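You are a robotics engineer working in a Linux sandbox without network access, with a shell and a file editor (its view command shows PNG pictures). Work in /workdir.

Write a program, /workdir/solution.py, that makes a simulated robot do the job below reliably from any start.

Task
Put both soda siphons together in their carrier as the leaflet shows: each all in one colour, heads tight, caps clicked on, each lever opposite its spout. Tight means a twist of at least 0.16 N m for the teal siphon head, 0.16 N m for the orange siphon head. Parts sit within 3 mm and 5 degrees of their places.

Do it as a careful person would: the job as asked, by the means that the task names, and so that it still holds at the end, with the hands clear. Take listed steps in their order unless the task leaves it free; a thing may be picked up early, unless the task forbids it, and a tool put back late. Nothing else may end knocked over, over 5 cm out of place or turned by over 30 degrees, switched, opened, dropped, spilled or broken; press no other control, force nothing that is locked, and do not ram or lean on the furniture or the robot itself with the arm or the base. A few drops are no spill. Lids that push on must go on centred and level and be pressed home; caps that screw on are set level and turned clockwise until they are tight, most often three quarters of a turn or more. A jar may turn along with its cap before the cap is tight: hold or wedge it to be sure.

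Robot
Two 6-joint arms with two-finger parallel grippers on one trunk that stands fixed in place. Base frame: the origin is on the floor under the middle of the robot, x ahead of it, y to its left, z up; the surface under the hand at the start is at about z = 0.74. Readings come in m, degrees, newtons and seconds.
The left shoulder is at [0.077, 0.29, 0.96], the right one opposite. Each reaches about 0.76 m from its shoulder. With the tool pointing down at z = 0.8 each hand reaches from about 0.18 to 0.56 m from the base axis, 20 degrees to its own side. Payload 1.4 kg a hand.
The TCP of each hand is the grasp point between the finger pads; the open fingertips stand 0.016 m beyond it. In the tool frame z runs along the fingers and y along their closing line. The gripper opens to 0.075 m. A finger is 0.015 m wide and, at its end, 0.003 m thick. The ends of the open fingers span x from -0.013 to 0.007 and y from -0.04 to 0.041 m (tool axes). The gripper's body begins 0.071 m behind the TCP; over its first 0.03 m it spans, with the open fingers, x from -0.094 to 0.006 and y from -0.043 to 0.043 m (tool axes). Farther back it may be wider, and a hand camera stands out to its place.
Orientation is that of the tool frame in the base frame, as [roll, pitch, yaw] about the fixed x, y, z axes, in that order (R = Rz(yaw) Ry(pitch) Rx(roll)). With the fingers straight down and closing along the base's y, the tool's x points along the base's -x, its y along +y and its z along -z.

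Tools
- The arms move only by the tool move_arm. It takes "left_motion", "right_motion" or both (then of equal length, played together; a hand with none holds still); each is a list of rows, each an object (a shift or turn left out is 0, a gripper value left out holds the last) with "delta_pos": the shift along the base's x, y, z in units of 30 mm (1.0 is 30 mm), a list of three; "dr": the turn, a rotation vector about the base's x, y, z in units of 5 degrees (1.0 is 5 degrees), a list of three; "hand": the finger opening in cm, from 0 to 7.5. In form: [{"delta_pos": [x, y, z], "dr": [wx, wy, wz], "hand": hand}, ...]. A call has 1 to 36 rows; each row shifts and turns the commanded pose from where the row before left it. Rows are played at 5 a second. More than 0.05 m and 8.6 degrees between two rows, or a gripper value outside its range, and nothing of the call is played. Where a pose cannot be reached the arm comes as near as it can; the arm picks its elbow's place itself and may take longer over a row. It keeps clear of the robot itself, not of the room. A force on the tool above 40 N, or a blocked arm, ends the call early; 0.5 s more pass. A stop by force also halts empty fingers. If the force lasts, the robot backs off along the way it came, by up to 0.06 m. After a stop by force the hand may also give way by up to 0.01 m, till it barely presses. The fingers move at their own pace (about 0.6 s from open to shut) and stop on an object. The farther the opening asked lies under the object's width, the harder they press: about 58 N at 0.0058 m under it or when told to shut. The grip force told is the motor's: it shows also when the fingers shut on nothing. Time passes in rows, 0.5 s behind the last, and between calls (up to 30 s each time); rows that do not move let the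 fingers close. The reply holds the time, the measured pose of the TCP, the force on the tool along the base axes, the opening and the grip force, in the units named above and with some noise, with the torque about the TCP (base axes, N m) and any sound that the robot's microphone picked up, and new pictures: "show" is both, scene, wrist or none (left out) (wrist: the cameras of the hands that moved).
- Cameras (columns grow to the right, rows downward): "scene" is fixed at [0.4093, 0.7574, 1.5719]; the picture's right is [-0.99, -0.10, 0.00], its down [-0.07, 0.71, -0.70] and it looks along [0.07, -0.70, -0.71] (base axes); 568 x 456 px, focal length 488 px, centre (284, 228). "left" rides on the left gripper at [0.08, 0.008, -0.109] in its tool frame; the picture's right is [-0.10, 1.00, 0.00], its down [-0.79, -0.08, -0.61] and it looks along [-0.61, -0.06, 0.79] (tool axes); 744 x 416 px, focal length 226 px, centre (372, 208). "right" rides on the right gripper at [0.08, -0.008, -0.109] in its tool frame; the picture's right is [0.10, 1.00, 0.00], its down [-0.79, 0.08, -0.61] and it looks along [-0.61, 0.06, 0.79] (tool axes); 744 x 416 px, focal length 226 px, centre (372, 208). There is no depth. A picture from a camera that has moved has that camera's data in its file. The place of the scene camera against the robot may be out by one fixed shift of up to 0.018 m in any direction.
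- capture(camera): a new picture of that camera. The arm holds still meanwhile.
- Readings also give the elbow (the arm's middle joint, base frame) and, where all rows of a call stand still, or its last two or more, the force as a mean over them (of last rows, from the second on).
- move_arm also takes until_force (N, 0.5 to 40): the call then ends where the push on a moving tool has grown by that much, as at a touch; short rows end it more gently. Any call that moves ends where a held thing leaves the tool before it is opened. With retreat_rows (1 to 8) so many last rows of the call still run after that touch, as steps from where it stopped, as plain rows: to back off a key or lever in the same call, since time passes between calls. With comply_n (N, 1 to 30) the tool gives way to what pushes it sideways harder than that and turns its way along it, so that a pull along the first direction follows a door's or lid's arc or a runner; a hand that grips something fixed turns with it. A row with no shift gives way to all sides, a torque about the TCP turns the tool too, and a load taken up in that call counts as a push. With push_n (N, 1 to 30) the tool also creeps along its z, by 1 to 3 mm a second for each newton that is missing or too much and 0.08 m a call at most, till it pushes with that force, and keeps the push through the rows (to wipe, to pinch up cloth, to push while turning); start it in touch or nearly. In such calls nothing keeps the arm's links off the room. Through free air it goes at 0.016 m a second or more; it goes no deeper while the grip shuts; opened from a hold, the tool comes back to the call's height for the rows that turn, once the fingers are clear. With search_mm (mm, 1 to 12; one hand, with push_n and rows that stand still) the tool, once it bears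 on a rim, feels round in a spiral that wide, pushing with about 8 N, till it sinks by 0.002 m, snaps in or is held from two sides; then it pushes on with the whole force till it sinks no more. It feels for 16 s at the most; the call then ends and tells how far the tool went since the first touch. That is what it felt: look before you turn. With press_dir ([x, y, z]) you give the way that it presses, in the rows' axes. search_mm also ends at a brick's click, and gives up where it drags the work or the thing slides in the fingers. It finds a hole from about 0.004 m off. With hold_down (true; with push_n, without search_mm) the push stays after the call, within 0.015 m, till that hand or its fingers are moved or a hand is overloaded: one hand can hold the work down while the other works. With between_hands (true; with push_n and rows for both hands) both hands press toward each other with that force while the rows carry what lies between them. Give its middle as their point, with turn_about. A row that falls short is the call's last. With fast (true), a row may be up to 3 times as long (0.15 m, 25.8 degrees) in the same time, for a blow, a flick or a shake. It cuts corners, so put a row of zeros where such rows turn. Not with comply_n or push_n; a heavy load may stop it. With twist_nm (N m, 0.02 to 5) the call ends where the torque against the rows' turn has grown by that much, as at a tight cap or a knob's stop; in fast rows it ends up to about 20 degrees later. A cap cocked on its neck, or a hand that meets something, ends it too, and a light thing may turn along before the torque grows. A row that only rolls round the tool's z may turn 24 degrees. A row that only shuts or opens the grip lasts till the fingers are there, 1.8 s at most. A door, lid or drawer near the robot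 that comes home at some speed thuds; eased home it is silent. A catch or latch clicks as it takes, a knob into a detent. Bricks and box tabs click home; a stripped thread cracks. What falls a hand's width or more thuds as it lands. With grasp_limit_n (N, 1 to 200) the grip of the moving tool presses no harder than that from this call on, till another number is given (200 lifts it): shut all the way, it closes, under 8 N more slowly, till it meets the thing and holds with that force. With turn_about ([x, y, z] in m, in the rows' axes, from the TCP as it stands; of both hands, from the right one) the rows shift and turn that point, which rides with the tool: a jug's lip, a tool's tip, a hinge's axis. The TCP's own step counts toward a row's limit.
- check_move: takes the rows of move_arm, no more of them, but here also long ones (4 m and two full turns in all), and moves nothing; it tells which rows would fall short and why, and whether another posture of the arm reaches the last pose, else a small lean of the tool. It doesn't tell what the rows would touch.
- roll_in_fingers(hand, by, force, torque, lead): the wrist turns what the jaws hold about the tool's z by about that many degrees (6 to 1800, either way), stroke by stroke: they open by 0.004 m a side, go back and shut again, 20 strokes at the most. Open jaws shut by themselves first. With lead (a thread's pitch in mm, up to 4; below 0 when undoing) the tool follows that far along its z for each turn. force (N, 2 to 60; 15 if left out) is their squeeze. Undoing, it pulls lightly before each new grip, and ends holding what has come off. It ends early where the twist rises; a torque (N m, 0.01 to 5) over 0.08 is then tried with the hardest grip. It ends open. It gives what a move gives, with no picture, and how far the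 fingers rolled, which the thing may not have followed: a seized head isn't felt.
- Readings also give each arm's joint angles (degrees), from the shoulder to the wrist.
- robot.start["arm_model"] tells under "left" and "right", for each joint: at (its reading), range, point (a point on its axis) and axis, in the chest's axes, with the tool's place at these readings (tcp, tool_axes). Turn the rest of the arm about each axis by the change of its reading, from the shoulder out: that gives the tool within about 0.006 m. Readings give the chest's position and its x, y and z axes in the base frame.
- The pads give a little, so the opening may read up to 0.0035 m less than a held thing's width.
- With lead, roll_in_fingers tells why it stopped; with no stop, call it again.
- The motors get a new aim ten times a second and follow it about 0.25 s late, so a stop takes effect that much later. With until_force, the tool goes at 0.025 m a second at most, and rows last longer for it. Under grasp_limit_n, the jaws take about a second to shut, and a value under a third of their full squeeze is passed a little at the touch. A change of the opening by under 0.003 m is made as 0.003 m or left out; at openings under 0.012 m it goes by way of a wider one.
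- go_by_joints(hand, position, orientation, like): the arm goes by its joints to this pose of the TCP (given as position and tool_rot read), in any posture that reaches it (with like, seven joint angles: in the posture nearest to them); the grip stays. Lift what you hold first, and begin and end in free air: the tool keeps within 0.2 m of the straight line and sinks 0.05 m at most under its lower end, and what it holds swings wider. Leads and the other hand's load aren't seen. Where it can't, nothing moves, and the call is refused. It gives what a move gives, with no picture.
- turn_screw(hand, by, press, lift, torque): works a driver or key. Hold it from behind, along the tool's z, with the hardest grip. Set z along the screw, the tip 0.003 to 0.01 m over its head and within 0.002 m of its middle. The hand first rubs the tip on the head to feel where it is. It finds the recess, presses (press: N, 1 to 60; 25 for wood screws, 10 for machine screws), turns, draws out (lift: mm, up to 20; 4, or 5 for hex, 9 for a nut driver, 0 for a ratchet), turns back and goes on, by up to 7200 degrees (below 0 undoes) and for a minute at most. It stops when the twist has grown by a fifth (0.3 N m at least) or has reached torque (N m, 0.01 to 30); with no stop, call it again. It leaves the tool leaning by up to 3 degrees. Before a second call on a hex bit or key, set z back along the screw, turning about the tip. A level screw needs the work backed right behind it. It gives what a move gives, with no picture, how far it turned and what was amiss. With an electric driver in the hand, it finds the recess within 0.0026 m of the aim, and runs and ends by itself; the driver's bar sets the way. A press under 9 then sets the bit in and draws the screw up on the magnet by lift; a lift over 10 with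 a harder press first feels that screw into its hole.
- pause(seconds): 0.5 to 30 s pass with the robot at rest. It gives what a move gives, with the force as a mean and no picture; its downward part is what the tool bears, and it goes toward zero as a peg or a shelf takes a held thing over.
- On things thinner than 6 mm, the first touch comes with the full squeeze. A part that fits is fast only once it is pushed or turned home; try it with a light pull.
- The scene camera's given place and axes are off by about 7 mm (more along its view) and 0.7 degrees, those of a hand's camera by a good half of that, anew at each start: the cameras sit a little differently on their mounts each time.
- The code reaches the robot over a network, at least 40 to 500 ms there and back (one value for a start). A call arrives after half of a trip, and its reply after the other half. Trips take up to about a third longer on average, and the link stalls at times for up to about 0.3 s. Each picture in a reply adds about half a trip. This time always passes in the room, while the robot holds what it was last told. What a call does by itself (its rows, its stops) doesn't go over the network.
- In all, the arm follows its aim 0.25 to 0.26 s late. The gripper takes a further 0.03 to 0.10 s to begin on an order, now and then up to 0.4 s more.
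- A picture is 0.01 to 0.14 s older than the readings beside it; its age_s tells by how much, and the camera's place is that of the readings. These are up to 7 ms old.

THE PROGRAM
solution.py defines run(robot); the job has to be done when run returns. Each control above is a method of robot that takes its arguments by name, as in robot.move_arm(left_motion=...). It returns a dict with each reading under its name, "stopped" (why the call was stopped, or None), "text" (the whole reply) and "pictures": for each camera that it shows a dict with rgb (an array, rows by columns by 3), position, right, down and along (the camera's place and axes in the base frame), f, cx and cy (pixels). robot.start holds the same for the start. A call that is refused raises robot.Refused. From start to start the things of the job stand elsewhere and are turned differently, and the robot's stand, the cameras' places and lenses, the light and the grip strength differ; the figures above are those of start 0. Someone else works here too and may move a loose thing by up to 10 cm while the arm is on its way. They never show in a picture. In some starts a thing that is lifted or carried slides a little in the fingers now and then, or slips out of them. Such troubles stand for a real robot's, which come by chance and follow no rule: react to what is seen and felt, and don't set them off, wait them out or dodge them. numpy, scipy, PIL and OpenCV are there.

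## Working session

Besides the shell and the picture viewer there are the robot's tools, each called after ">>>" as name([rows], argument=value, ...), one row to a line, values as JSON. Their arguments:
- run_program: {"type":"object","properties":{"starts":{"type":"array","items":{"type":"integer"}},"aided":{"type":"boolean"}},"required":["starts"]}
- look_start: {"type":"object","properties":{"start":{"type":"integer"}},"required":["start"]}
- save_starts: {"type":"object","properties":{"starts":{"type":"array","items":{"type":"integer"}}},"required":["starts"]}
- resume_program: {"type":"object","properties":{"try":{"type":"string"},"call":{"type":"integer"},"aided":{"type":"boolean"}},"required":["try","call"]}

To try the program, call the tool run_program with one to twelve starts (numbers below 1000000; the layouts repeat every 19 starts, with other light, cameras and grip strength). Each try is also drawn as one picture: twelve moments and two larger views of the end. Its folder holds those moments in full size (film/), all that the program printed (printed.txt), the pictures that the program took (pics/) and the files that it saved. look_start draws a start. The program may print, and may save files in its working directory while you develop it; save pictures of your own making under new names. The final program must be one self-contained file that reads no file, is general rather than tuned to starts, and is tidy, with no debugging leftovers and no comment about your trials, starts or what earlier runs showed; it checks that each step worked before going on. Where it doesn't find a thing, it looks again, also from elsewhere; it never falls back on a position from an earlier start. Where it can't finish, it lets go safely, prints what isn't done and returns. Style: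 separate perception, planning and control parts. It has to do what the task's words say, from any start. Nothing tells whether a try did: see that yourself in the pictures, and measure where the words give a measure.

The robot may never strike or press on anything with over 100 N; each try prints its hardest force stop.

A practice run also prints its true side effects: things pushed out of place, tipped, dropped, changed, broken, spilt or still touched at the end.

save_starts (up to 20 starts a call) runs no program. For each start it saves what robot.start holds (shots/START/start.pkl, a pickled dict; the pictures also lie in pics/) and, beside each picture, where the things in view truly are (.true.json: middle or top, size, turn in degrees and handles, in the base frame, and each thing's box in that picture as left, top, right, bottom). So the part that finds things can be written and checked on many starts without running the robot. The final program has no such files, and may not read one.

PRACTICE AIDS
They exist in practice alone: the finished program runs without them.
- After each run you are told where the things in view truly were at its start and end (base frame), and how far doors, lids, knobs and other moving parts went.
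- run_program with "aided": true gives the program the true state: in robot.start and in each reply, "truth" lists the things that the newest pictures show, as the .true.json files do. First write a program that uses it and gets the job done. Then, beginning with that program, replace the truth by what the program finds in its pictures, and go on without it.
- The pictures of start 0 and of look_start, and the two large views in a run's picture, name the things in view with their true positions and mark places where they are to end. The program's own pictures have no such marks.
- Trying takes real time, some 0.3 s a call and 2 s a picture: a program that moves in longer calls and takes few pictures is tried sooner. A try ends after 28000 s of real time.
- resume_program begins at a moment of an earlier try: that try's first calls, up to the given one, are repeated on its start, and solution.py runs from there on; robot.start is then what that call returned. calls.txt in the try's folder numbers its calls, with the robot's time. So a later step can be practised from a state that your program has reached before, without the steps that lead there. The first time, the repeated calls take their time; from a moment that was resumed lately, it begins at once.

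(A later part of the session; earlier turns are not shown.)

```bash
cd /workdir && cat src/parts.py src/view.py
```

```text
# ======================================================================================
# Models: the parts and the robot
# ======================================================================================

POCKET_Y, POCKET_FLOOR, STAND_HOLE, STAND_FLOOR = 0.062, 0.006, 0.032, 0.008
PROFILES = {
    'bottle': [(0, 0), (34.5, 0), (37.5, 3), (37.5, 80), (36.5, 89), (33, 97), (26, 104.5), (19, 110.5), (15.7, 114),
               (15.7, 138), (14.8, 139), (14.8, 154.5), (14.3, 155), (9.5, 155), (9.5, 10), (0, 10)],
    'seal': [(4.7, 0), (9, 0), (9, 7), (13.5, 7), (13.5, 15), (4.7, 15)],
    'tube': [(0, 0), (4, 0), (4, 130), (9, 130), (9, 142), (0, 142)],
    'head': [(15.4, 0), (20.7, 0), (20.7, 29.5), (16.5, 40), (16.5, 50), (12, 50), (12, 56), (6.5, 56), (6.5, 37), (15.4, 37)],
    'pin': [(0, 0), (5.8, 0), (5.8, 22.5), (7.8, 22.5), (7.8, 31), (7, 32), (0, 32)],
    'cap': [(12.5, 0), (16.8, 0), (16.8, 22), (11.8, 27.1), (0, 27.1), (0, 20), (12.5, 20)],
}
SPOUT = [(17, 0, 33), (30, 0, 33), (42.6, 0, 27), (48.6, 0, 15.5)]
LEVER = [(-13, 20.2), (-30.6, 21.4), (-45.9, 13)]
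LEAFLET = (420, 297, 27)
# How a part can rest on the table: its lean from upright, and the turns about its own axis that go with it.
RESTS = {'carrier': [(0, None)], 'stand': [(0, None)], 'bottle': [(0, None), (90, [0])], 'seal': [(0, None), (180, None), (90, [0])],
         'tube': [(87.8, [0])], 'head': [(0, None), (90, [72, -72])], 'pin': [(0, None), (180, None), (85, [0])],
         'cap': [(0, None), (180, None), (90, [105, -105])]}
ROUND = ('bottle', 'seal', 'tube', 'pin')


def part_shape(kind, colour):
    """A part stands on z = 0; a head's spout points along x, and a cap's lever the other way."""
    if kind == 'carrier':
        pockets = [Lathe(colour, [(0, 6), (39.4, 6), (39.4, 45), (0, 45)], shift(y=y)) for y in (POCKET_Y, -POCKET_Y)]
        return Shape([box(colour, (-55, 55), (-122, 122), (0, 45))], pockets)
    if kind == 'stand':
        return Shape([box(colour, (-55, 55), (-35, 35), (0, 8)), box(colour, (-55, 55), (-20, 20), (8, 58))])
    if kind == 'leaflet':
        w, h, lean = LEAFLET
        return Shape([box(colour, (0, 4), (-w / 2, w / 2), (0, h), turn('y', lean * DEG))])
    solids = [Lathe(colour, PROFILES[kind])]
    if kind == 'head':
        solids += [rod('steel', a, b, 3.5) for a, b in zip(SPOUT, SPOUT[1:])]
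    if kind == 'cap':
        solids += [Hull('steel', [(x, y, z + t) for x, z in ends for y in (-5, 5) for t in (0, 3)]) for ends in zip(LEVER, LEVER[1:])]
    return Shape(solids)


def resting(shape, lean, spin=0.0):
    """The pose of a shape that rests on the table, with the middle of its axis over the origin."""
    T = turn('y', lean * DEG) @ turn('z', spin * DEG) @ shift(z=-shape.middle[2])
    return shift(z=TABLE - carry(T, shape.solids[0].skin)[:, 2].min()) @ T


# Cuts through a finger: z, the far edge's x, and the thickness at the near and the far edge.
FINGER = [(16, -4.4, 2.2, 2.2), (12, -9.7, 3, 3), (-11, -26, 7.05, 4), (-46, -50, 21.65, 6), (-53, -68, 23.5, 8)]
FINGER_NEAR = 6.2


def finger_shape(sign):
    cuts = [[(x, sign * y, z) for x, thick in ((FINGER_NEAR, near), (far_x, far)) for y in (0, thick)] for z, far_x, near, far in FINGER]
    return Shape([Hull('black', a + b) for a, b in zip(cuts, cuts[1:])] + [box('black', (-94, 6), (0, sign * 23.5), (-68, -53))])


FINGERS = {sign: finger_shape(sign) for sign in (1, -1)}
PALM = Shape([box('black', (-94, 6), (-46, 46), (-101, -62)), rod('black', (-44, 0, -200), (-44, 0, -101), 32)])
CAMERA_BODY = Shape([box('black', (66, 100), (-22, 22), (-130, -97)), rod('black', (-20, 0, -135), (80, 0, -125), 9)])
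LINKS = [(1, Shape([rod('black', (0, 0, -90), (0, 0, 300), 48)])), (2, Shape([rod('black', (-25, 0, 58), (245, 0, 60), 40)])),
         (3, Shape([rod('black', (0, 0, -100), (0, 0, 30), 40), rod('black', (0, 0, -74), (85, 0, -74), 34)]))]
# ======================================================================================
# Perception: pictures
# ======================================================================================

GREYS = ('white', 'steel', 'paper')


def band(x, low, high, soft):
    return np.clip(np.minimum(x - low, high - x) / soft + 0.5, 0, 1)


def sample(image, pixels):
    pixels = pixels.astype(np.float32)
    return cv2.remap(image, pixels[..., 0], pixels[..., 1], cv2.INTER_LINEAR, borderMode=cv2.BORDER_REPLICATE)


class View:
    """One picture, its colours sorted into materials, and the pose T of the camera that took it."""

    def __init__(self, picture, balance=None):
        self.f, self.centre = picture['f'], np.array([picture['cx'], picture['cy']]) - 0.5
        axes = np.column_stack([picture[name] for name in ('right', 'down', 'along')])
        self.T = pose(picture['position'], Rotation.from_matrix(axes).as_matrix())
        raw = np.asarray(picture['rgb'], np.float32)
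        self.size = np.array(raw.shape[1::-1])
        smooth = cv2.GaussianBlur(raw, (0, 0), 0.7)
        self.balance = self.grey_of(smooth) if balance is None else balance
        self.rgb = raw / self.balance
        hue, self.sat, self.val = cv2.split(cv2.cvtColor(smooth / self.balance, cv2.COLOR_RGB2HSV))
        self.hue = (hue + 60) % 360 - 60
        self.masks = {}

    @staticmethod
    def grey_of(rgb):
        top, low = rgb.max(2), rgb.min(2)
        greys = np.vstack([rgb[(top - low < 0.3 * top) & (top > 100) & (top < 245)], np.ones(3)])
        return np.median(greys / greys.mean(1, keepdims=True), 0).astype(np.float32)

    def mask(self, colour):
        """How much each pixel looks like that material, from 0 to 1."""
        if colour not in self.masks:
            hue, sat, val = self.hue, self.sat, self.val
            if colour in GREYS:
                mask = band(sat, -1, 0.25, 0.1) * band(val, 0 if colour == 'steel' else 70, 999, 30)
            elif colour == 'black':
                mask = band(val, -99, 100, 30) * band(sat * val, -99, 16, 8)
            else:
                hues, sats = {'teal': ((160, 198, 8), (0.3, 9, 0.15)), 'red': ((-10, 12, 4), (0.33, 9, 0.15)),
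                              'orange': ((12, 28, 4), (0.55, 9, 0.12)), 'brown': ((15, 28, 4), (0.28, 0.6, 0.1)),
                              'wood': ((27, 62, 4), (0.2, 0.68, 0.1)), 'brass': ((29, 55, 4), (0.35, 9, 0.15))}[colour]
                if colour not in ('teal', 'red'):
                    hue = hue - np.clip(val - 140, 0, 130) * 0.07  # warm colours turn yellow where they are bright
                mask = band(hue, *hues) * band(sat, *sats) * band(sat * val, 12, 999, 8)
            self.masks[colour] = mask.astype(np.float32)
        return self.masks[colour]

    def project(self, points):
        """Pixels and depths of points."""
        P = (points - self.T[:3, 3]) @ self.T[:3, :3]
        return self.centre + self.f * P[..., :2] / np.maximum(P[..., 2:], 1e-3), P[..., 2]

    def shows(self, pixels, depths, margin=3):
        return (depths > 0.02) & (pixels > margin).all(-1) & (pixels < self.size - 1 - margin).all(-1)

    def at_height(self, pixel, z):
        """The point at height z that lies behind a pixel."""
        ray = self.T[:3, :3] @ np.append((pixel - self.centre) / self.f, 1)
        return self.T[:3, 3] + ray * (z - self.T[2, 3]) / min(ray[2], -1e-3)

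    def paint(self, image, solids, T, corner=(0, 0), scale=1, value=255):
        """Draws the silhouettes of solids into an image that starts at the pixel `corner`."""
        for piece in (piece for solid in solids for piece in solid.pieces):
            pixels, depths = self.project(carry(T, piece))
            if (depths > 0.02).sum() > 2:
                pixels = ((pixels[depths > 0.02] + 0.5 - corner) * scale - 0.5).clip(-9999, 9999)
                cv2.fillConvexPoly(image, cv2.convexHull((pixels * 16).astype(np.int32)), value, cv2.LINE_8, 4)


class Outline:
    """Points on those edges of a shape that face a view, with their normals in the picture."""

    def __init__(self, view, shape, T, count=200):
        a, b, n1, n2 = shape.edges
        sight = unit(carry(inverse(T), view.T[:3, 3]) - (a + b) / 2)
        facing1, facing2 = (n1 * sight).sum(1), (n2 * sight).sum(1)
        rim = (facing1 > 0) != (facing2 > 0)
        edges = np.nonzero(rim | (np.minimum(facing1, facing2) > 0.15) & ((n1 * n2).sum(1) < 0.5))[0]
        (first, z1), (last, z2) = view.project(carry(T, a[edges])), view.project(carry(T, b[edges]))
        lengths = norm(last - first, axis=1) * (view.shows(first, z1, -9) & view.shows(last, z2, -9))
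        ends = np.cumsum(lengths)
        self.spacing = max(1.5, lengths.sum() / count)
        stations = np.arange(self.spacing / 2, lengths.sum(), self.spacing)
        k = np.searchsorted(ends, stations)
        t, edges = ((stations - ends[k]) / lengths[k] + 1)[:, None], edges[k]
        self.local = a[edges] * (1 - t) + b[edges] * t
        self.lifted = carry(T, self.local + 0.8 * MM * unit(n1[edges] + n2[edges]))
        self.pixels, depths = view.project(carry(T, self.local))
        self.normals = unit((last - first)[k][:, ::-1] * [1, -1])
        self.normals *= np.where(((view.project(self.lifted)[0] - self.pixels) * self.normals).sum(1) < 0, -1, 1)[:, None]
        self.rim, self.colours = rim[edges], shape.colours[edges]
        self.keep(view.shows(self.pixels, depths))

    def __len__(self):
        return len(self.local)

    def keep(self, chosen):
        for name in ('local', 'lifted', 'pixels', 'normals', 'rim', 'colours'):
            setattr(self, name, getattr(self, name)[chosen])

    def slopes(self, view, T):
        """How far the points have moved along their normals, and how they move on with a twist of the shape."""
        points = carry(T, self.local)
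        pixels, depths = view.project(points)
        gain = np.column_stack([self.normals * view.f, ((view.centre - pixels) * self.normals).sum(1)])
        gain = gain / np.maximum(depths, 0.02)[:, None] @ view.T[:3, :3].T
        return ((pixels - self.pixels) * self.normals).sum(1), np.hstack([gain, np.cross(points, gain)])

    def across(self, offsets):
        return self.pixels[:, None] + self.normals[:, None] * offsets[:, None]

    def material(self, view, offsets):
        """How much the picture looks like the shape's own material at offsets along the normals."""
        found = np.zeros((len(self), len(offsets)), np.float32)
        for colour in set(self.colours):
            found[self.colours == colour] = sample(view.mask(colour), self.across(offsets)[self.colours == colour])
        return found

    def contrast(self, view, offsets):
        """How sharply the colour changes across the outline, at offsets half a pixel apart."""
        tangents = self.normals[:, None, ::-1] * [1, -1]
        strips = sum(sample(view.rgb, self.across(offsets) + tangents * t) for t in (-1, 0, 1)) / 3
        change = 2 * ndimage.gaussian_filter1d(strips, 1.3, axis=1, order=1, mode='nearest')
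        grey = change.mean(2, keepdims=True)
        return np.sqrt(((change - grey) ** 2).sum(2) + 0.5 * grey[..., 0] ** 2)

    def seek_colour(self, view, reach):
        """Offsets to where the material ends, within each point's reach in pixels, and how clear they are."""
        offsets = np.arange(-int(reach.max()) - 5, int(reach.max()) + 6.0)
        drop = ndimage.correlate1d(self.material(view, offsets), np.array([1, 1, 1, 0, -1, -1, -1]) / 3, mode='nearest')
        best = (drop * nearness(offsets, reach)).argmax(1)
        clear = drop[np.arange(len(self)), best] * self.rim * ~np.isin(self.colours, GREYS)
        return offsets[best], np.where(clear > 0.4, clear, 0)

    def seek_edge(self, view, reach):
        """Offsets, to a fraction of a pixel, to the sharpest change of colour within reach, and how clear they are."""
        offsets = np.arange(-int(reach.max()) - 4, int(reach.max()) + 4.1, 0.5)
        size, material = self.contrast(view, offsets), self.material(view, offsets)
        within, without = np.maximum(np.roll(material, 3, 1), np.roll(material, 5, 1)), np.roll(material, -4, 1)
        peak = (size >= np.roll(size, 1, 1)) & (size > np.roll(size, -1, 1))
        worth = np.sqrt(size) * peak * (0.15 + within) * (1 - 0.4 * without) * nearness(offsets, reach)
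        i, best = np.arange(len(self)), worth.argmax(1).clip(1, len(offsets) - 2)
        left, middle, right = size[i, best - 1], size[i, best], size[i, best + 1]
        found = offsets[best] + 0.25 * (right - left) / np.maximum(2 * middle - left - right, 1e-6)
        clear = np.clip((middle - 2.5) / 8, 0, 1) * (worth[i, best] > 0) * (within[i, best] > 0.3)
        return np.where(clear > 0, found, 0), clear


def nearness(offsets, reach):
    t = offsets / reach[:, None]
    return np.exp(-0.85 * t * t) * (abs(t) <= 1)


def drop_hidden(view, outlines, bodies):
    """Takes those points out of the outlines that one of the (shape, pose, margin) bodies hides."""
    points = np.vstack([np.zeros((0, 3))] + [outline.lifted for outline in outlines])
    seen = np.ones(len(points), bool)
    for shape, T, margin in bodies:
        back = inverse(T)
        seen[seen] = ~shape.hides(carry(back, points[seen]), carry(back, view.T[:3, 3]), margin)
    for outline, own in zip(outlines, np.split(seen, np.cumsum([len(outline) for outline in outlines]))):
        outline.keep(own)
```

```bash
cd /workdir && cat src/world.py
```

```text
# ======================================================================================
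# Perception: the joint estimate
# ======================================================================================

class Belief:
    """Small corrections x to all frames and to the arms' readings, with their joint covariance P."""

    def __init__(self):
        self.x, self.P = np.zeros(0), np.zeros((0, 0))

    def add(self, spreads, means=0.0):
        slot = slice(len(self.x), len(self.x) + len(spreads))
        self.x, self.P = np.append(self.x, np.zeros(len(spreads)) + means), np.pad(self.P, (0, len(spreads)))
        self.P[slot, slot] = np.diag(np.square(spreads))
        return slot

    def weigh(self, prior, J, info, pull):
        """One Gauss-Newton step from `prior` with evidence on J x. Returns the covariance that would follow."""
        PJ = self.P @ J.T
        gain = np.linalg.solve((np.eye(len(J)) + info @ J @ PJ).T, PJ.T).T
        self.x = prior + gain @ (pull + info @ J @ (self.x - prior))
        P = self.P - gain @ info @ PJ.T
        return (P + P.T) / 2

    def rewrite(self, slot, rows):
        """The corrections in a slot become the given mix of all the old ones."""
        self.P[slot] = rows @ self.P
        self.P[:, slot] = self.P @ rows.T


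def six(shifts, turns):
    return np.r_[np.broadcast_to(shifts, 3), np.broadcast_to(turns, 3)]


class Frame:
    """A pose that is known only roughly, and rides on a parent frame or on the base."""

    def __init__(self, belief, local, spread, parent=None):
        self.belief, self.local, self.parent = belief, local, parent
        self.slot = belief.add(spread)

    @property
    def T(self):
        own = self.local @ displacement(self.belief.x[self.slot])
        return own if self.parent is None else self.parent.T @ own

    def jacobian(self):
        """The frame's twist in the base frame for each unit of the belief's corrections."""
        J = np.zeros((6, len(self.belief.x))) if self.parent is None else self.parent.jacobian()
        J[:, self.slot] += adjoint(self.T)
        return J

    def rides_on(self, other):
        return self.parent is not None and (self.parent is other or self.parent.rides_on(other))


class Thing(Frame):
    """A part or fixture. Its play is how it can shift and turn unseen, along the base's axes."""
    SLIDES, LOOSE, FIXED = six((MM, MM, 0), (0, 0, 1.5 * DEG)), six(MM, 2 * DEG), six(0.1 * MM, 0.2 * DEG)

    def __init__(self, belief, kind, colour):
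        super().__init__(belief, np.eye(4), np.zeros(6))
        self.kind, self.colour, self.shape = kind, colour, part_shape(kind, colour)
        self.name = f'{colour} {kind}'
        self.found, self.play = False, self.SLIDES

    @property
    def middle(self):
        return carry(self.T, self.shape.middle)

    def put(self, T, parent=None):
        """Gives the thing a new mean pose and parent; what is known of its error stays."""
        self.parent, self.local = parent, T if parent is None else inverse(parent.T) @ T
        self.belief.x[self.slot] = 0

    def attach(self, parent, play):
        """From now on the thing rides on another frame, or on the base."""
        J = self.jacobian() - (0 if parent is None else parent.jacobian())
        self.put(self.T, parent)
        self.belief.rewrite(self.slot, adjoint(inverse(self.T)) @ J)
        self.play = play

    def reset(self, T, spread, play, parent=None):
        """Starts afresh with the thing at T."""
        self.put(T, parent)
        self.belief.rewrite(self.slot, np.zeros((6, len(self.belief.x))))
        self.loosen(spread)
        self.found, self.play = True, play

    def loosen(self, spread, pivot=None):
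        A = adjoint(inverse(self.T) @ pose(self.middle if pivot is None else pivot))
        self.belief.P[self.slot, self.slot] += (A * np.square(spread)) @ A.T

    def expect(self, T, spread, frame=None):
        """Takes as evidence that the thing's origin lies at T, a pose that rides on `frame`."""
        J = adjoint(pose(-T[:3, 3])) @ (self.jacobian() - (0 if frame is None else frame.jacobian()))
        miss = np.r_[T[:3, 3] - self.T[:3, 3], rotation_vector(T @ inverse(self.T))]
        info = np.diag(1 / np.square(spread))
        self.belief.P = self.belief.weigh(self.belief.x, J, info, info @ miss)

    def doubt(self, frame=None, point=None):
        """The spread of the thing's pose against a frame, along the base's axes."""
        J = self.jacobian() - (0 if frame is None else frame.jacobian())
        J = adjoint(pose(-(self.middle if point is None else point))) @ J
        return np.sqrt(abs(((J @ self.belief.P) * J).sum(1)))


class Hand(Frame):
    """Where a tool truly is: the readings, with offsets, give and backlash in the joints, and some wobble."""
    WOBBLE, BACKLASH = six(0.5 * MM, 0.1 * DEG), 0.15 * DEG
    # For each joint: a fixed offset, give under the arm's weight, slack taken up by weight, and by the last move.
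    TYPICAL = np.array([[0, 0, 0, 0, 0, 0], [0, .05, .1, .2, .3, 0], [0, 0, 0, 0, .08, .16], [-.14, -.06, -.02, -.02, -.06, -.06]]) * DEG
    SPREADS = np.array([[1, 1, 1.5, 2.5, 2.5, 2.5], [0, .03, .08, .2, .3, 0], [0, 0, 0, .1, .05, .05], [.05] * 6]) * DEG

    def __init__(self, belief, side, reply):
        self.side, self.name = side, f'{side} hand'
        self.foot = Frame(belief, pose(FEET[side]), six(8 * MM, DEG))
        self.errors = belief.add(self.SPREADS.ravel(), self.TYPICAL.ravel())
        self.belief, self.parent, self.slot = belief, self.foot, belief.add(self.WOBBLE)
        self.gap, self.last_way = reply[f'{side}_finger_gap'], np.zeros(6)
        self.take(self.joints_in(reply))
        mount = inverse(pose(FEET[side]) @ forward(self.reading)) @ View(reply['pictures'][side]).T
        self.camera = Frame(belief, mount, six((3 * MM, 3 * MM, 5 * MM), 0.4 * DEG), self)
        self.fingers = [Finger(self, sign) for sign in FINGERS]

    def joints_in(self, reply):
        R = Rotation.from_euler('xyz', reply[f'{self.side}_tool_rot'], degrees=True).as_matrix()
        return joints_for(pose(np.subtract(reply[f'{self.side}_position'], FEET[self.side]), R))

    def causes_at(self, q):
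        torques = weight_torques(q)
        return np.array([np.ones(6), torques, np.tanh(torques / 0.05), self.last_way])

    def take(self, reading):
        self.reading, self.causes = reading, self.causes_at(reading)

    def offsets(self, causes):
        return (causes * self.belief.x[self.errors].reshape(4, 6)).sum(0)

    def follow(self, reply, path=None):
        """Takes in new readings, after a move along `path` or after holding still."""
        self.gap, reading = reply[f'{self.side}_finger_gap'], self.joints_in(reply)
        travel = abs(reading - self.reading).max()
        if path is None and travel < 0.2 * DEG or not np.isfinite(travel):
            return
        q = self.reading
        for later in [] if path is None else path:
            later = np.where(abs(later - reading) > DEG, later, q)
            self.last_way, q = np.clip(self.last_way + (later - q) / self.BACKLASH, -1, 1), later
        self.last_way = np.clip(self.last_way + (reading - q) / self.BACKLASH, -1, 1)
        self.take(reading)
        self.forget_wobble(0.96 * math.exp(-travel / (8 * DEG)))

    def forget_wobble(self, kept, size=1.0):
        self.belief.x[self.slot] *= kept
        self.belief.rewrite(self.slot, kept * np.eye(len(self.belief.x))[self.slot])
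        self.belief.P[self.slot, self.slot] += (1 - kept ** 2) * np.diag((size * self.WOBBLE) ** 2)

    @property
    def joints(self):
        return self.reading + self.offsets(self.causes)

    @property
    def local(self):
        return forward(self.joints)

    def joint_twists(self):
        """The tool's twist in the base frame for each joint's turn."""
        frames = self.foot.T @ joint_frames(self.joints)
        axes = joint_axes(frames)
        return np.hstack([np.cross(frames[:6, :3, 3], axes), axes]).T

    def jacobian(self):
        J = super().jacobian()
        J[:, self.errors] += np.tile(self.joint_twists(), 4) * self.causes.ravel()
        return J

    def bodies(self):
        """The arm's own (shape, pose, margin), as it may hide things."""
        frames, T = self.foot.T @ joint_frames(self.joints), self.T
        return ([(finger.shape, finger.T, 1.5 * MM) for finger in self.fingers] + [(PALM, T, 3 * MM), (CAMERA_BODY, T, 3 * MM)]
                + [(shape, frames[joint], 8 * MM) for joint, shape in LINKS])


class Finger:
    """An empty finger, whose outline tells how the camera sits on the hand."""

    def __init__(self, hand, sign):
        self.hand, self.sign, self.shape, self.jacobian = hand, sign, FINGERS[sign], hand.jacobian

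    @property
    def T(self):
        return self.hand.T @ shift(y=self.sign * self.hand.gap / 2)


class Sighting:
    """What one view tells of one thing."""
    POINT_NOISE, EDGE_BIAS, SHAPE_ERROR = 0.3, 0.2, six(0.12 * MM, 0.15 * DEG)

    def __init__(self, view, camera, thing):
        self.view, self.camera, self.thing = view, camera, thing
        self.outline = Outline(view, thing.shape, thing.T)
        if isinstance(thing, Finger):
            self.outline.keep(self.outline.rim & (self.outline.local[:, 2] > -0.044))

    def seek(self, P, narrowing):
        """Looks for the outline as far off as it may be. Returns the widest reach, in pixels."""
        outline, T = self.outline, self.thing.T
        outline.pixels = self.view.project(carry(T, outline.local))[0]
        self.J = self.thing.jacobian() - self.camera.jacobian()
        slopes = outline.slopes(self.view, T)[1]
        spreads = np.sqrt(abs(((slopes @ (self.J @ P @ self.J.T)) * slopes).sum(1)))
        self.reach = np.clip(np.minimum(3 * spreads + 1, 18) * narrowing, 1.8, None)
        self.offsets, self.clear = outline.seek_edge(self.view, self.reach)
        wide = (self.reach > 5) & ~np.isin(outline.colours, GREYS)
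        if wide.any():
            offsets, clear = outline.seek_colour(self.view, self.reach)
            self.offsets[wide], self.clear[wide] = offsets[wide], clear[wide]
        return self.reach.max()

    def evidence(self, sharpness):
        """Information on the thing's twist against the camera, and the pull on it, less what may be bias."""
        T = self.thing.T
        moved, slopes = self.outline.slopes(self.view, T)
        self.misses = self.offsets - moved
        weights = self.clear / (1 + (self.misses * sharpness / self.reach) ** 2) ** 2
        weights *= min(1, self.outline.spacing / 4) / (self.POINT_NOISE * np.maximum(1, self.reach / 3)) ** 2
        A = np.column_stack([slopes, self.outline.rim])
        bias = np.diag([0] * 6 + [self.EDGE_BIAS])
        bias[:6, :6] = adjoint(pose(carry(T, self.outline.local.mean(0)))) * self.SHAPE_ERROR
        info, pull = A.T @ (A * weights[:, None]), A.T @ (weights * self.misses)
        lessen = np.linalg.inv(np.eye(7) + info @ bias @ bias.T)
        self.info, self.pull = (lessen @ info)[:6, :6], (lessen @ pull)[:6]
        return self.info, self.pull

    def judge(self):
        """How long the visible rim is, and how much of it has the right colour inside and an edge on it."""
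        outline = self.outline
        main = outline.rim & (outline.colours != 'steel')
        self.length = main.sum() * outline.spacing
        inside = outline.material(self.view, np.array([-3.0, -2, -1])).max(1) > 0.4
        self.coloured = inside[main].mean() if main.any() else 0
        self.edged = ((self.clear > 0.1) & (abs(self.misses) < 0.8))[main].mean() if main.any() else 0


class World:
    """All that is believed about the things and the hands."""

    def __init__(self, reply):
        self.belief = belief = Belief()
        self.hands = {side: Hand(belief, side, reply) for side in FEET}
        self.cameras = {side: hand.camera for side, hand in self.hands.items()}
        self.cameras['scene'] = Frame(belief, View(reply['pictures']['scene']).T, six(11 * MM, 0.6 * DEG))
        self.balances = {name: View(reply['pictures'][name]).balance for name in self.cameras}
        self.leaflet, self.carrier, self.stand = (Thing(belief, *pair) for pair in
                                                  (('leaflet', 'paper'), ('carrier', 'wood'), ('stand', 'brown')))
        self.bottles, self.heads, self.caps = ([Thing(belief, kind, colour) for colour in ('teal', 'orange')]
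                                               for kind in ('bottle', 'head', 'cap'))
        self.seals, self.pins, self.tubes = ([Thing(belief, *pair) for _ in range(2)] for pair in
                                             (('seal', 'red'), ('pin', 'brass'), ('tube', 'white')))
        self.things = [self.leaflet, self.carrier, *self.bottles, self.stand, *self.tubes, *self.heads, *self.caps,
                       *self.seals, *self.pins]

    def known(self):
        return [thing for thing in self.things if thing.found]

    def view_of(self, name, picture):
        view = View(picture, self.balances[name])
        view.name, view.T = name, self.cameras[name].T
        return view

    def robot_bodies(self, view):
        return [body for side, hand in self.hands.items() for body in hand.bodies()
                if side != view.name or body[0] in (PALM, *FINGERS.values())]

    def freeze(self, view):
        """Notes with a view where the camera and the robot were, so that it can be searched later."""
        view.T, view.robot_bodies = self.cameras[view.name].T, self.robot_bodies(view)
        view.robot_cover = np.zeros(view.size[::-1], np.uint8)
        for shape, T, _ in view.robot_bodies:
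            view.paint(view.robot_cover, shape.solids, T)
        return view

    def sightings(self, view, things):
        sightings = [Sighting(view, self.cameras[view.name], thing) for thing in things]
        bodies = [(thing.shape, thing.T, MM) for thing in self.known()] + self.robot_bodies(view)
        if any(isinstance(thing, Finger) for thing in things):
            bodies = [(shape, T, 0) for shape, T, _ in bodies]
        drop_hidden(view, [sighting.outline for sighting in sightings], bodies)
        return [sighting for sighting in sightings if len(sighting.outline) > 5]

    def fit(self, view, things, prior=None):
        """Moves the belief till the outlines of the things lie on the picture's edges."""
        belief, camera = self.belief, self.cameras[view.name]
        prior = belief.x.copy() if prior is None else prior
        narrowing, reach, sightings = 1.0, math.inf, []
        while reach > 1.8:
            view.T = camera.T
            if reach > 4:
                sightings = self.sightings(view, things)
            if not sightings:
                return {}
            reach = max(sighting.seek(belief.P, narrowing) for sighting in sightings)
            narrowing *= 0.55
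            J = np.vstack([sighting.J for sighting in sightings])
            for sharpness in (1.5, 2.5, 3):
                infos, pulls = zip(*(sighting.evidence(sharpness) for sighting in sightings))
                P = belief.weigh(prior, J, block_diag(*infos), np.concatenate(pulls))
                view.T = camera.T
        belief.P = P
        for sighting in sightings:
            sighting.judge()
        return {sighting.thing: sighting for sighting in sightings}

    def aim(self, view, things):
        """Fits a camera whose direction is still rough: first tries turns of it for the best overlap of colours."""
        camera, prior = self.cameras[view.name], self.belief.x.copy()
        steps = np.arange(-10, 10.1, 1.25) * DEG
        turns = np.array(list(itertools.product(steps, steps, steps[::4] * 0.8)))
        scores = np.zeros(len(turns))
        view.T = camera.T
        for thing in things:
            points = carry(thing.T, thing.shape.skin[::len(thing.shape.skin) // 60])
            seen = carry(pose(R=Rotation.from_rotvec(-turns).as_matrix()) @ inverse(view.T), points)
            pixels = view.centre + view.f * seen[..., :2] / np.maximum(seen[..., 2:], 1e-3)
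            blurred = cv2.GaussianBlur(view.mask(thing.colour), (0, 0), 2)
            scores += (sample(blurred, pixels) * view.shows(pixels, seen[..., 2])).sum(1)
        best = turns[np.argmax(scores - 0.03 * (norm(turns, axis=1) / DEG) ** 2)]
        info = np.eye(3) / (0.3 * DEG) ** 2
        self.belief.weigh(prior, camera.jacobian()[3:], info, info @ view.T[:3, :3] @ best)
        return self.fit(view, things, prior)
```

```bash
cd /workdir && cat src/find.py dev.py t6.py build.py
```

```text
# ======================================================================================
# Perception: finding things
# ======================================================================================

TABLE_X, TABLE_Y = (0.19, 0.95), (-0.76, 0.68)


class Finder:
    """Looks for things on the table in some views, wherever nothing else is known to be."""

    def __init__(self, world, views):
        self.world, self.views = world, views

    def uncovered(self, view, thing):
        """1 where the picture shows neither the robot nor another known thing."""
        cover = view.robot_cover.copy()
        for other in self.world.known():
            if other not in (thing, self.world.leaflet) and not other.rides_on(thing):
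                view.paint(cover, other.shape.solids, other.T)
        return (cv2.dilate(cover, np.ones((3, 3), np.uint8)) == 0).astype(np.float32)

    @staticmethod
    def match(view, free, thing, T, slack):
        """Slides the silhouette up to `slack` pixels over its colour: the best score, the share in view, the slide."""
        pixels, depths = view.project(carry(T, thing.shape.skin[::7]))
        if not view.shows(pixels, depths).any() or depths.min() < 0.03:
            return 0.0, 0.0, np.zeros(2)
        extent = np.ptp(pixels, axis=0)
        scale = min(3.0, 44 / extent.max())
        corner, size = pixels.min(0) - 6 / scale, (extent * scale).astype(int) + 13
        inside = np.zeros(size[::-1], np.uint8)
        view.paint(inside, [s for s in thing.shape.solids if s.colour == thing.colour], T, corner, scale, 1)
        ring = cv2.dilate(inside, np.ones((7, 7), np.uint8)) - inside
        pad = int(slack * scale) + 1
        warp = np.column_stack([np.eye(2) * scale, (0.5 - corner) * scale - 0.5 + pad])
        mask, free = (cv2.warpAffine(image, warp, tuple(size + 2 * pad)) for image in (view.mask(thing.colour), free))
        seen = cv2.matchTemplate(free, inside.astype(np.float32), cv2.TM_CCORR)
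        scores = cv2.matchTemplate(mask * free, (2.0 * inside - 0.8 * ring).astype(np.float32), cv2.TM_CCORR) - seen
        best, area = np.unravel_index(scores.argmax(), scores.shape), max(1, inside.sum())
        weight = min(1.0, math.sqrt(area) / scale / 20)
        return weight * scores[best] / area, weight * seen[best] / area, (np.array(best[::-1]) - pad) / scale

    def possible(self, view, point):
        leaflet = self.world.leaflet
        back = inverse(leaflet.T)
        return (TABLE_X[0] < point[0] < TABLE_X[1] and TABLE_Y[0] < point[1] < TABLE_Y[1]
                and not (leaflet.found and leaflet.shape.hides(carry(back, [point]), carry(back, view.T[:3, 3]))[0]))

    def guesses(self, view, free, thing, near):
        """For each patch of the thing's colour and each way to rest, the poses that fit the patch best."""
        patches = cv2.morphologyEx((view.mask(thing.colour) * free > 0.5).astype(np.uint8), cv2.MORPH_CLOSE, np.ones((3, 3), np.uint8))
        _, _, stats, middles = cv2.connectedComponentsWithStats(patches)
        for (_, _, width, height, area), pixel in zip(stats[1:], middles[1:]):
            for lean, spins in RESTS[thing.kind]:
                rest = resting(thing.shape, lean, spins[0] if spins else 0)
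                spot = view.at_height(pixel, carry(rest, thing.shape.middle)[2])
                span = np.ptp(thing.shape.solids[0].skin, axis=0).mean() * view.f / view.project(spot)[1]
                if area < max(8, 0.1 * span ** 2) or not self.possible(view, spot) or near and norm(spot[:2] - near[0][:2]) > near[1]:
                    continue
                trials = []
                for yaw in range(0, 360, 15) if spins else range(0, 180, 6) if thing.kind in ('carrier', 'stand') else [0]:
                    T = shift(*spot[:2]) @ turn('z', yaw * DEG) @ rest
                    score, _, slide = self.match(view, free, thing, T, max(width, height, span) / 2)
                    trials.append((score, pose(view.at_height(pixel + slide, spot[2]) - spot) @ T))
                trials.sort(key=lambda trial: -trial[0])
                yield from (T for score, T in trials[:4] if score > 0.03)

    def agreement(self, frees, thing, T):
        """How well all the views bear out a pose, from -1 to 1."""
        results = [self.match(view, free, thing, T, 1.5 + 2 * MM * view.f / norm(T[:3, 3] - view.T[:3, 3]))
                   for view, free in zip(self.views, frees)]
        return sum(result[0] for result in results) / (0.3 + sum(result[1] for result in results))

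    def best_pose(self, thing, near=None):
        """The best supported pose on the table and its agreement; `near` is a point and a radius."""
        frees = [self.uncovered(view, thing) for view in self.views]
        guesses = [T for view, free in zip(self.views, frees) for T in self.guesses(view, free, thing, near)]
        return max(((T, self.agreement(frees, thing, T)) for T in guesses), key=lambda pair: pair[1], default=(None, -1))

    def best_spin(self, thing, T, spins):
        """Which of these turns about its own axis puts the spout or lever on edges in the pictures."""
        metal = Shape([solid for solid in thing.shape.solids if solid.colour == 'steel'])
        scores = np.zeros(len(spins))
        for view in self.views:
            outlines = [Outline(view, metal, T @ turn('z', spin), 50) for spin in spins]
            others = [(other.shape, other.T, 0) for other in self.world.known() if other is not thing]
            drop_hidden(view, outlines, [(Shape(thing.shape.solids[:1]), T, 0), *others, *view.robot_bodies])
            for k, outline in enumerate(outlines):
                outline.keep(outline.rim)
                if len(outline):
                    sharp = outline.contrast(view, np.arange(-4, 4.1, 0.5))[:, 5:-5].max(1)
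                    grey = outline.material(view, np.array([-2.0]))[:, 0]
                    scores[k] += outline.spacing * (np.minimum(sharp / 12, 1) * (0.3 + 0.7 * grey) - 0.5).sum()
        return T @ turn('z', spins[scores.argmax()])

    def with_spin(self, thing, T):
        """Completes a pose that was found by colour alone."""
        if thing.kind not in ('head', 'cap'):
            return T
        if abs(T[2, 2]) > 0.5:
            return self.best_spin(thing, T, np.arange(0, 360, 8) * DEG)
        spins = np.array(RESTS[thing.kind][-1][1]) * DEG
        return self.best_spin(thing, T @ turn('z', math.pi - heading(T[2, :2] * [1, -1])), spins)

    def leaflet_pose(self):
        """The pose at which the leaflet's rim has light paper inside and something darker outside."""
        width, height, lean = LEAFLET
        t = np.linspace(0.03, 0.97, 10)[:, None]
        corners = np.array([(0, -width / 2, 0), (0, -width / 2, height), (0, width / 2, height), (0, width / 2, 0)]) * MM
        sides = list(zip(corners, np.roll(corners, -1, 0)))
        rim = np.vstack([a + t * (b - a) for a, b in sides])
        outward = np.repeat([unit(np.cross(b - a, (-1, 0, 0))) for a, b in sides], len(t), 0)
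        best, spans = np.array([0.75, 0, 0]), np.array([0.2, 0.5, 40 * DEG])
        for step in (0.02, 0.008, 0.003):
            trials = best + np.array(list(itertools.product(*(np.arange(-s, s + 1e-6, d) for s, d in zip(spans, np.array([1, 1, 4]) * step)))))
            poses = shift(trials[:, 0], trials[:, 1], TABLE) @ turn('z', trials[:, 2]) @ turn('y', lean * DEG)
            scores = np.zeros(len(trials))
            for view in self.views:
                light = cv2.GaussianBlur(view.val * (view.sat < 0.3), (0, 0), 1.5)
                (inner, depths), (outer, _) = (view.project(carry(poses, rim + sign * step * outward)) for sign in (-0.7, 0.7))
                clear = view.shows(inner, depths) & view.shows(outer, depths) & (sample(view.robot_cover, outer) == 0)
                inner, outer = sample(light, inner), sample(light, outer)
                scores += (clear * (inner > 110) * (np.clip((inner - outer) / 35, -1, 1) - 0.3)).sum(1) - 0.3 * (clear * (inner <= 110)).sum(1)
            best, spans = trials[scores.argmax()], np.array([2, 2, 8]) * step
        return shift(best[0], best[1], TABLE) @ turn('z', best[2])
import pickle,sys,json,os,time,glob
ORDER=['geometry','shapes','parts','view','world','find','plan','control','job']
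for _n in ORDER:
    if os.path.exists(f'/workdir/src/{_n}.py'): exec(compile(open(f'/workdir/src/{_n}.py').read(),f'/workdir/src/{_n}.py','exec'))
from PIL import Image,ImageDraw
np.set_printoptions(precision=2,suppress=True,linewidth=170)
def draw(view,items,sc=2,crop=None,rot=True,block=(),label=None):
    im=Image.fromarray(np.clip(view.rgb,0,255).astype(np.uint8))
    l,t,r,b=[int(v) for v in (crop or (0,0,*view.size))]
    im=im.crop((l,t,r,b)).resize((int((r-l)*sc),int((b-t)*sc)),Image.BICUBIC);d=ImageDraw.Draw(im)
    os_=[Outline(view,s,T,count=400) for s,T in items]
    drop_hidden(view,os_,[(s,T,0) for s,T in list(items)+list(block)])
    for o in os_:
        for u,rim in zip(o.pixels,o.rim):
            x,y=(u+0.5-[l,t])*sc
            d.rectangle((x-.5,y-.5,x+.5,y+.5),fill=(0,255,0) if rim else (0,120,255))
    im=im.rotate(180) if rot else im
    if label: ImageDraw.Draw(im).text((3,3),str(label),fill=(255,255,0))
    return im
def grid(ims,cols,fn='/workdir/v/a.png'):
    w=max(i.width for i in ims);h=max(i.height for i in ims)
    M=Image.new('RGB',(w*cols,h*((len(ims)+cols-1)//cols)))
    for k,i in enumerate(ims): M.paste(i,(k%cols*w,k//cols*h))
    M.save(fn)
def around(view,X,r):
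    u,z=view.project(np.array(X));k=r*view.f/z
    return (u[0]-k,u[1]-k,u[0]+k,u[1]+k),k
def loadpic(png):
    j=json.load(open(png[:-4]+'.json'));j['rgb']=np.array(Image.open(png).convert('RGB'));return j
def truth_poses(tr):
    """kind,colour,T (approx for lying heads)"""
    out=[]
    for t in tr:
        n=t['name'].split();kind=n[-1];col=n[0] if n[0] in('teal','orange') else None
        c=np.array(t['centre']);yaw=t['yaw']*DEG
        if kind=='leaflet': T=pose([c[0],c[1],TABLE])@turn('z',yaw+math.pi/2)@shift(x=-0.0965)
        elif kind=='carrier': T=pose([c[0],c[1],TABLE])@turn('z',yaw+math.pi/2)
        elif kind=='cap': T=pose([c[0],c[1],TABLE])@turn('z',yaw+CAPYAW)@shift(x=0.015)
        elif kind=='head': T=pose(c)@turn('z',yaw+HEADYAW)@turn('y',math.pi/2)@turn('z',70*DEG)@shift(-0.0155,0,-0.028)
        else: T=pose([c[0],c[1],t['foot_top_z'][0]])@turn('z',yaw)
        out.append((kind,col,T))
    return out
CAPYAW=-math.pi/2;HEADYAW=-math.pi/2
def seed(w,tr,sig=1.0):
    for kind,col,T in truth_poses(tr):
        t=next(t for t in w.things if t.kind==kind and not t.found and col in(None,t.colour))
        t.reset(T,Thing.SLIDES*sig*(6 if kind in('head','cap') else 1),Thing.SLIDES)
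def show(w,v,sc=1,crop=None,label=None):
    return draw(v,[(t.shape,t.T) for t in w.known()],sc,crop,v.name!='scene',[(s,T) for s,T,m in w.robot_bodies(v)],label)
def toolT(o,s): return pose(o[s+'_position'],Rotation.from_euler('xyz',o[s+'_tool_rot'],degrees=True).as_matrix())
def start_of(run):
    s0=pickle.load(open('/workdir/shots/0/start.pkl','rb'));st={'pictures':{n:loadpic(f'/workdir/runs/{run}/pics/000_{n}.png') for n in('scene','left','right')}}
    for s in('left','right'):
        T=View(st['pictures'][s]).T@inverse(View(s0['pictures'][s]).T)@toolT(s0,s)
        st[s+'_position']=T[:3,3];st[s+'_tool_rot']=Rotation.from_matrix(T[:3,:3]).as_euler('xyz',degrees=True);st[s+'_finger_gap']=0.0752
    return st
exec(open('/workdir/dev.py').read())
ims=[]
for k in map(int,sys.argv[1:]):
    st=pickle.load(open(f'shots/{k}/start.pkl','rb'));t0=time.time()
    TR={}
    for n in('scene','left','right'):
        for t in json.load(open(f'shots/{k}/pics/000_{n}.true.json'))['things']: TR[t['name'],tuple(t['centre'])]=t
    TP=truth_poses(TR.values())
    w=World(st);V={n:w.view_of(n,st['pictures'][n]) for n in w.cameras};big=[w.carrier,*w.bottles,w.stand];msg=[]
    def find(views,things):
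        F=Finder(w,[w.freeze(v) for v in views]);new=[]
        for t in things:
            if t.found: continue
            T,a=F.best_pose(t);t.a=a
            if a>0.25:
                t.reset(F.with_spin(t,T),Thing.SLIDES*(12 if t in big else 5),Thing.SLIDES);new.append(t)
        for v in views: w.fit(v,new)
    find([V['scene']],big)
    for n in('left','right'):
        w.fit(V[n],w.hands[n].fingers);f=w.aim(V[n],[t for t in big if t.found]);msg.append(f'{n} '+' '.join(f'{s.edged:.1f}' for s in f.values()))
    find(V.values(),big)
    w.leaflet.reset(Finder(w,list(V.values())).leaflet_pose(),np.zeros(6),Thing.SLIDES)
    find(V.values(),w.heads+w.caps+w.seals+w.pins)
    for t in w.things:
        if t.kind=='tube':continue
        c=[T for kk,cc,T in TP if kk==t.kind and cc in(None,t.colour)]
        if not t.found: msg.append(f'{t.name}:MISS({t.a:.2f})');continue
        if not c: continue
        T=min(c,key=lambda T:norm(T[:3,3]-t.T[:3,3]));d=norm(carry(T,t.shape.middle)-t.middle)*1000
        a=(angle_between(T[:3,2],t.T[:3,2]) if t.kind in ROUND+('stand','carrier') else norm(rotation_vector(T@inverse(t.T))))/DEG
        if d>14 or a>8 or getattr(t,'a',1)<0.4: msg.append(f'{t.name}:{d:.0f}mm,{a:.0f}deg({getattr(t,"a",0):.2f})')
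    print(k,f'{time.time()-t0:.1f}s',' | '.join(msg))
    ims+=[show(w,V['scene'],0.9,label=k),show(w,V['left'],0.85),show(w,V['right'],0.85)]
grid(ims[:12],3)
import sys
open('solution.py','w').write('\n\n'.join(open(f'src/{n}.py').read() for n in sys.argv[1:]))
```

View /workdir/start0/pics/000_scene.png

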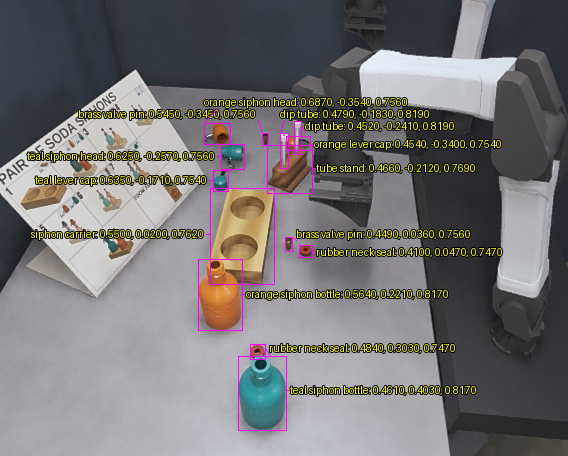

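View /workdir/start0/pics/000_left.png

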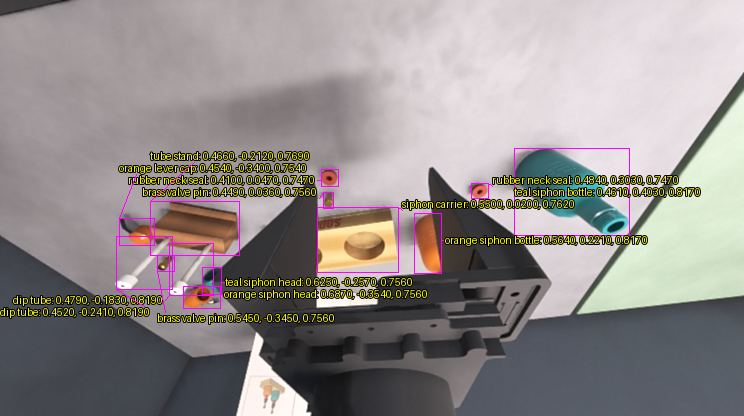

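```bash
cd /workdir && ls old old/src runs runs/00[5-7]* v && cat old/src/x3b.py old/src/x5.py && cat shots/0/pics/000_scene.true.json | head -c 5000
```

```text
old:
a1.py
a10.py
a2.py
a3.py
a4.py
a5.py
a6.py
a7.py
a8.py
a9.py
b1.py
b2.py
cal.pkl
dev.py
src
tab.py

old/src:
kin.py
parts.py
shapes.py
view.py
x0.py
x1.py
x2.py
x3.py
x3b.py
x4.py
x5.py
x6.py

runs:
002_start0
003_start17
004_start0
004_start19
005_start19
006_start19
007_start0
007_start19

runs/005_start19:
calls.txt
film
film.png
log.pkl
pics
printed.txt
solution.py

runs/006_start19:
calls.txt
film
film.png
log.pkl
pics
printed.txt
solution.py

runs/007_start0:
calls.txt
film
film.png
log.pkl
pics
printed.txt
solution.py

runs/007_start19:
calls.txt
film
film.png
log.pkl
pics
printed.txt
solution.py

v:
a.png
b.png
cap.png
head.png
m0.png
m1.png
s0.png
CAM = {'left': np.array([0.08, 0.008, -0.109]), 'right': np.array([0.08, -0.008, -0.109])}
def goq(h, side, q1, show=None, extra=1, hand=None):
    p0, R0 = h.cmd[side]
    q0 = ik(side, p0, R0)
    n = 1
    while True:
        P = [fk(side, q0 + (q1 - q0) * k / n) for k in range(n + 1)]
        rows = [dict(delta_pos=list((b[0] - a[0]) / 0.03), dr=list(logr(b[1] @ a[1].T) / DEG / 5)) for a, b in zip(P, P[1:])]
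        if all(np.linalg.norm(r['delta_pos']) < 1.5 and np.linalg.norm(r['dr']) < 1.65 for r in rows): break
        n += 1
    k = {'show': show} if show else {}
    if hand is not None: rows[0]['hand'] = hand
    out = h.r.move_arm(**{side + '_motion': rows + [{}] * extra}, **k)
    h.last = out; LOG.append((('goq', side, q1), out))
    h.cmd[side] = fk(side, q1)
    qm = joints_of(side, out[side + '_joint angles'])
    extra = [l for l in out['text'].split('\n') if not l.startswith(('left', 'right', 'chest', 'clock'))]
    if out['stopped'] or extra: print(side, out['stopped'], extra)
    return out

def safe(side, q):
    o, a, p, R = chain(side, q)
    pts = [p + R @ v for v in ([0, 0, 0.016], [0.1, 0, -0.109], [-0.094, 0.05, -0.07], [-0.094, -0.05, -0.07], [0, .05, -.07], [0, -.05, -.07])]
    return all(x[2] > 0.93 and x[0] < 0.66 and x[0] > 0.2 for x in pts) and o[4][2] > 0.97 and o[3][2] > 0.97

def path(h, side, qs, tag):
    P = [h.cmd[side]] + [fk(side, q) for q in qs]
    rows = [dict(delta_pos=list((b[0] - a[0]) / 0.03), dr=list(logr(b[1] @ a[1].T) / DEG / 5)) for a, b in zip(P, P[1:])]
    out = h.r.move_arm(**{side + '_motion': rows})
    h.cmd[side] = P[-1]; h.last = out; LOG.append(((tag, side, qs), out))
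    return joints_of(side, out[side + '_joint angles'])

def run(robot):
    h = H(robot)
    rng = np.random.default_rng(1)
    goq(h, 'right', np.array([-50, -10, 105, 70, 0, 0]) * DEG)
    q = ik('left', np.array([0.55, 0.08, 1.0]), tool_rot(-25, 60))
    goq(h, 'left', q, extra=2)
    db = np.array([0.4, 1.3, 1.1, 1.0, 0.7, 0.6]) * DEG
    sg = np.array([1, 1, -1, 1, 1, 1])
    for k in range(12):
        t = q + k * 0.1 * DEG
        path(h, 'left', [t - sg * db * 1.5, t - sg * db * 2.5, t - sg * db * 2.5, t - sg * db * 0.7, t + sg * db, t + sg * db, t + sg * db, t], 'runup')
    qm = path(h, 'left', [q, q], 'x')
    for A in (1.0, 1.3, 1.6, 1.9, 2.2, 2.5, 2.8):
        for s in (1, 1, 1, -1, -1, -1):
            qm = path(h, 'left', [qm, qm + s * A * db * sg, qm], ('pulse', A * s))
    for tag, o in LOG: o.pop('text', None)
    pickle.dump(LOG, open('log.pkl', 'wb'))
{"time_s": 0.0, "things": [{"name": "teal siphon bottle", "centre": [0.461, 0.403, 0.817], "size": [0.076, 0.076, 0.155], "yaw": -59.0, "tilt": 0, "foot_top_z": [0.74, 0.895], "box": [238, 356, 286, 430]}, {"name": "rubber neck seal", "centre": [0.484, 0.303, 0.747], "size": [0.027, 0.027, 0.015], "yaw": 65.0, "tilt": 0, "foot_top_z": [0.74, 0.755], "box": [250, 344, 265, 359]}, {"name": "dip tube", "centre": [0.479, -0.183, 0.819], "size": [0.018, 0.018, 0.142], "yaw": -115.0, "tilt": 0, "foot_top_z": [0.748, 0.89], "box": [280, 133, 288, 168]}, {"name": "brass valve pin", "centre": [0.449, 0.036, 0.756], "size": [0.016, 0.016, 0.032], "yaw": 96.0, "tilt": 0, "foot_top_z": [0.74, 0.772], "box": [285, 237, 292, 251]}, {"name": "orange siphon bottle", "centre": [0.564, 0.221, 0.817], "size": [0.076, 0.076, 0.155], "yaw": 79.0, "tilt": 0, "foot_top_z": [0.74, 0.895], "box": [198, 259, 242, 330]}, {"name":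 "rubber neck seal", "centre": [0.41, 0.047, 0.747], "size": [0.027, 0.027, 0.015], "yaw": 91.0, "tilt": 0, "foot_top_z": [0.74, 0.755], "box": [299, 245, 312, 257]}, {"name": "dip tube", "centre": [0.452, -0.241, 0.819], "size": [0.018, 0.018, 0.142], "yaw": -115.0, "tilt": 0, "foot_top_z": [0.748, 0.89], "box": [294, 121, 301, 154]}, {"name": "brass valve pin", "centre": [0.545, -0.345, 0.756], "size": [0.016, 0.016, 0.032], "yaw": 4.0, "tilt": 0, "foot_top_z": [0.74, 0.772], "box": [262, 133, 268, 145]}, {"name": "teal siphon head", "centre": [0.625, -0.257, 0.756], "size": [0.042, 0.073, 0.056], "yaw": 91.0, "tilt": 90, "foot_top_z": [0.727, 0.786], "box": [221, 144, 244, 169]}, {"name": "teal lever cap", "centre": [0.635, -0.171, 0.754], "size": [0.034, 0.064, 0.028], "yaw": 176.0, "tilt": 0, "foot_top_z": [0.74, 0.767], "box": [213, 170, 228, 191]}, {"name": "orange siphon head", "centre": [0.687, -0.354, 0.756], "size": [0.042, 0.073, 0.056], "yaw": 22.0, "tilt": 90, "foot_top_z": [0.727, 0.786], "box": [204, 123, 230, 144]}, {"name": "orange lever cap", "centre": [0.454, -0.34, 0.754], "size": [0.034, 0.064, 0.028], "yaw": 94.0, "tilt": 0, "foot_top_z": [0.74, 0.767], "box": [286, 136, 310, 150]}, {"name": "siphon carrier", "centre": [0.55, 0.02, 0.762], "size": [0.244, 0.11, 0.045], "yaw": -90.0, "tilt": 0, "foot_top_z": [0.74, 0.785], "box": [210, 188, 274, 284]}, {"name": "tube stand", "centre": [0.466, -0.212, 0.769], "size": [0.11, 0.07, 0.058], "yaw": -115.0, "tilt": 0, "foot_top_z": [0.74, 0.798], "box": [267, 145, 312, 193]}]}
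```

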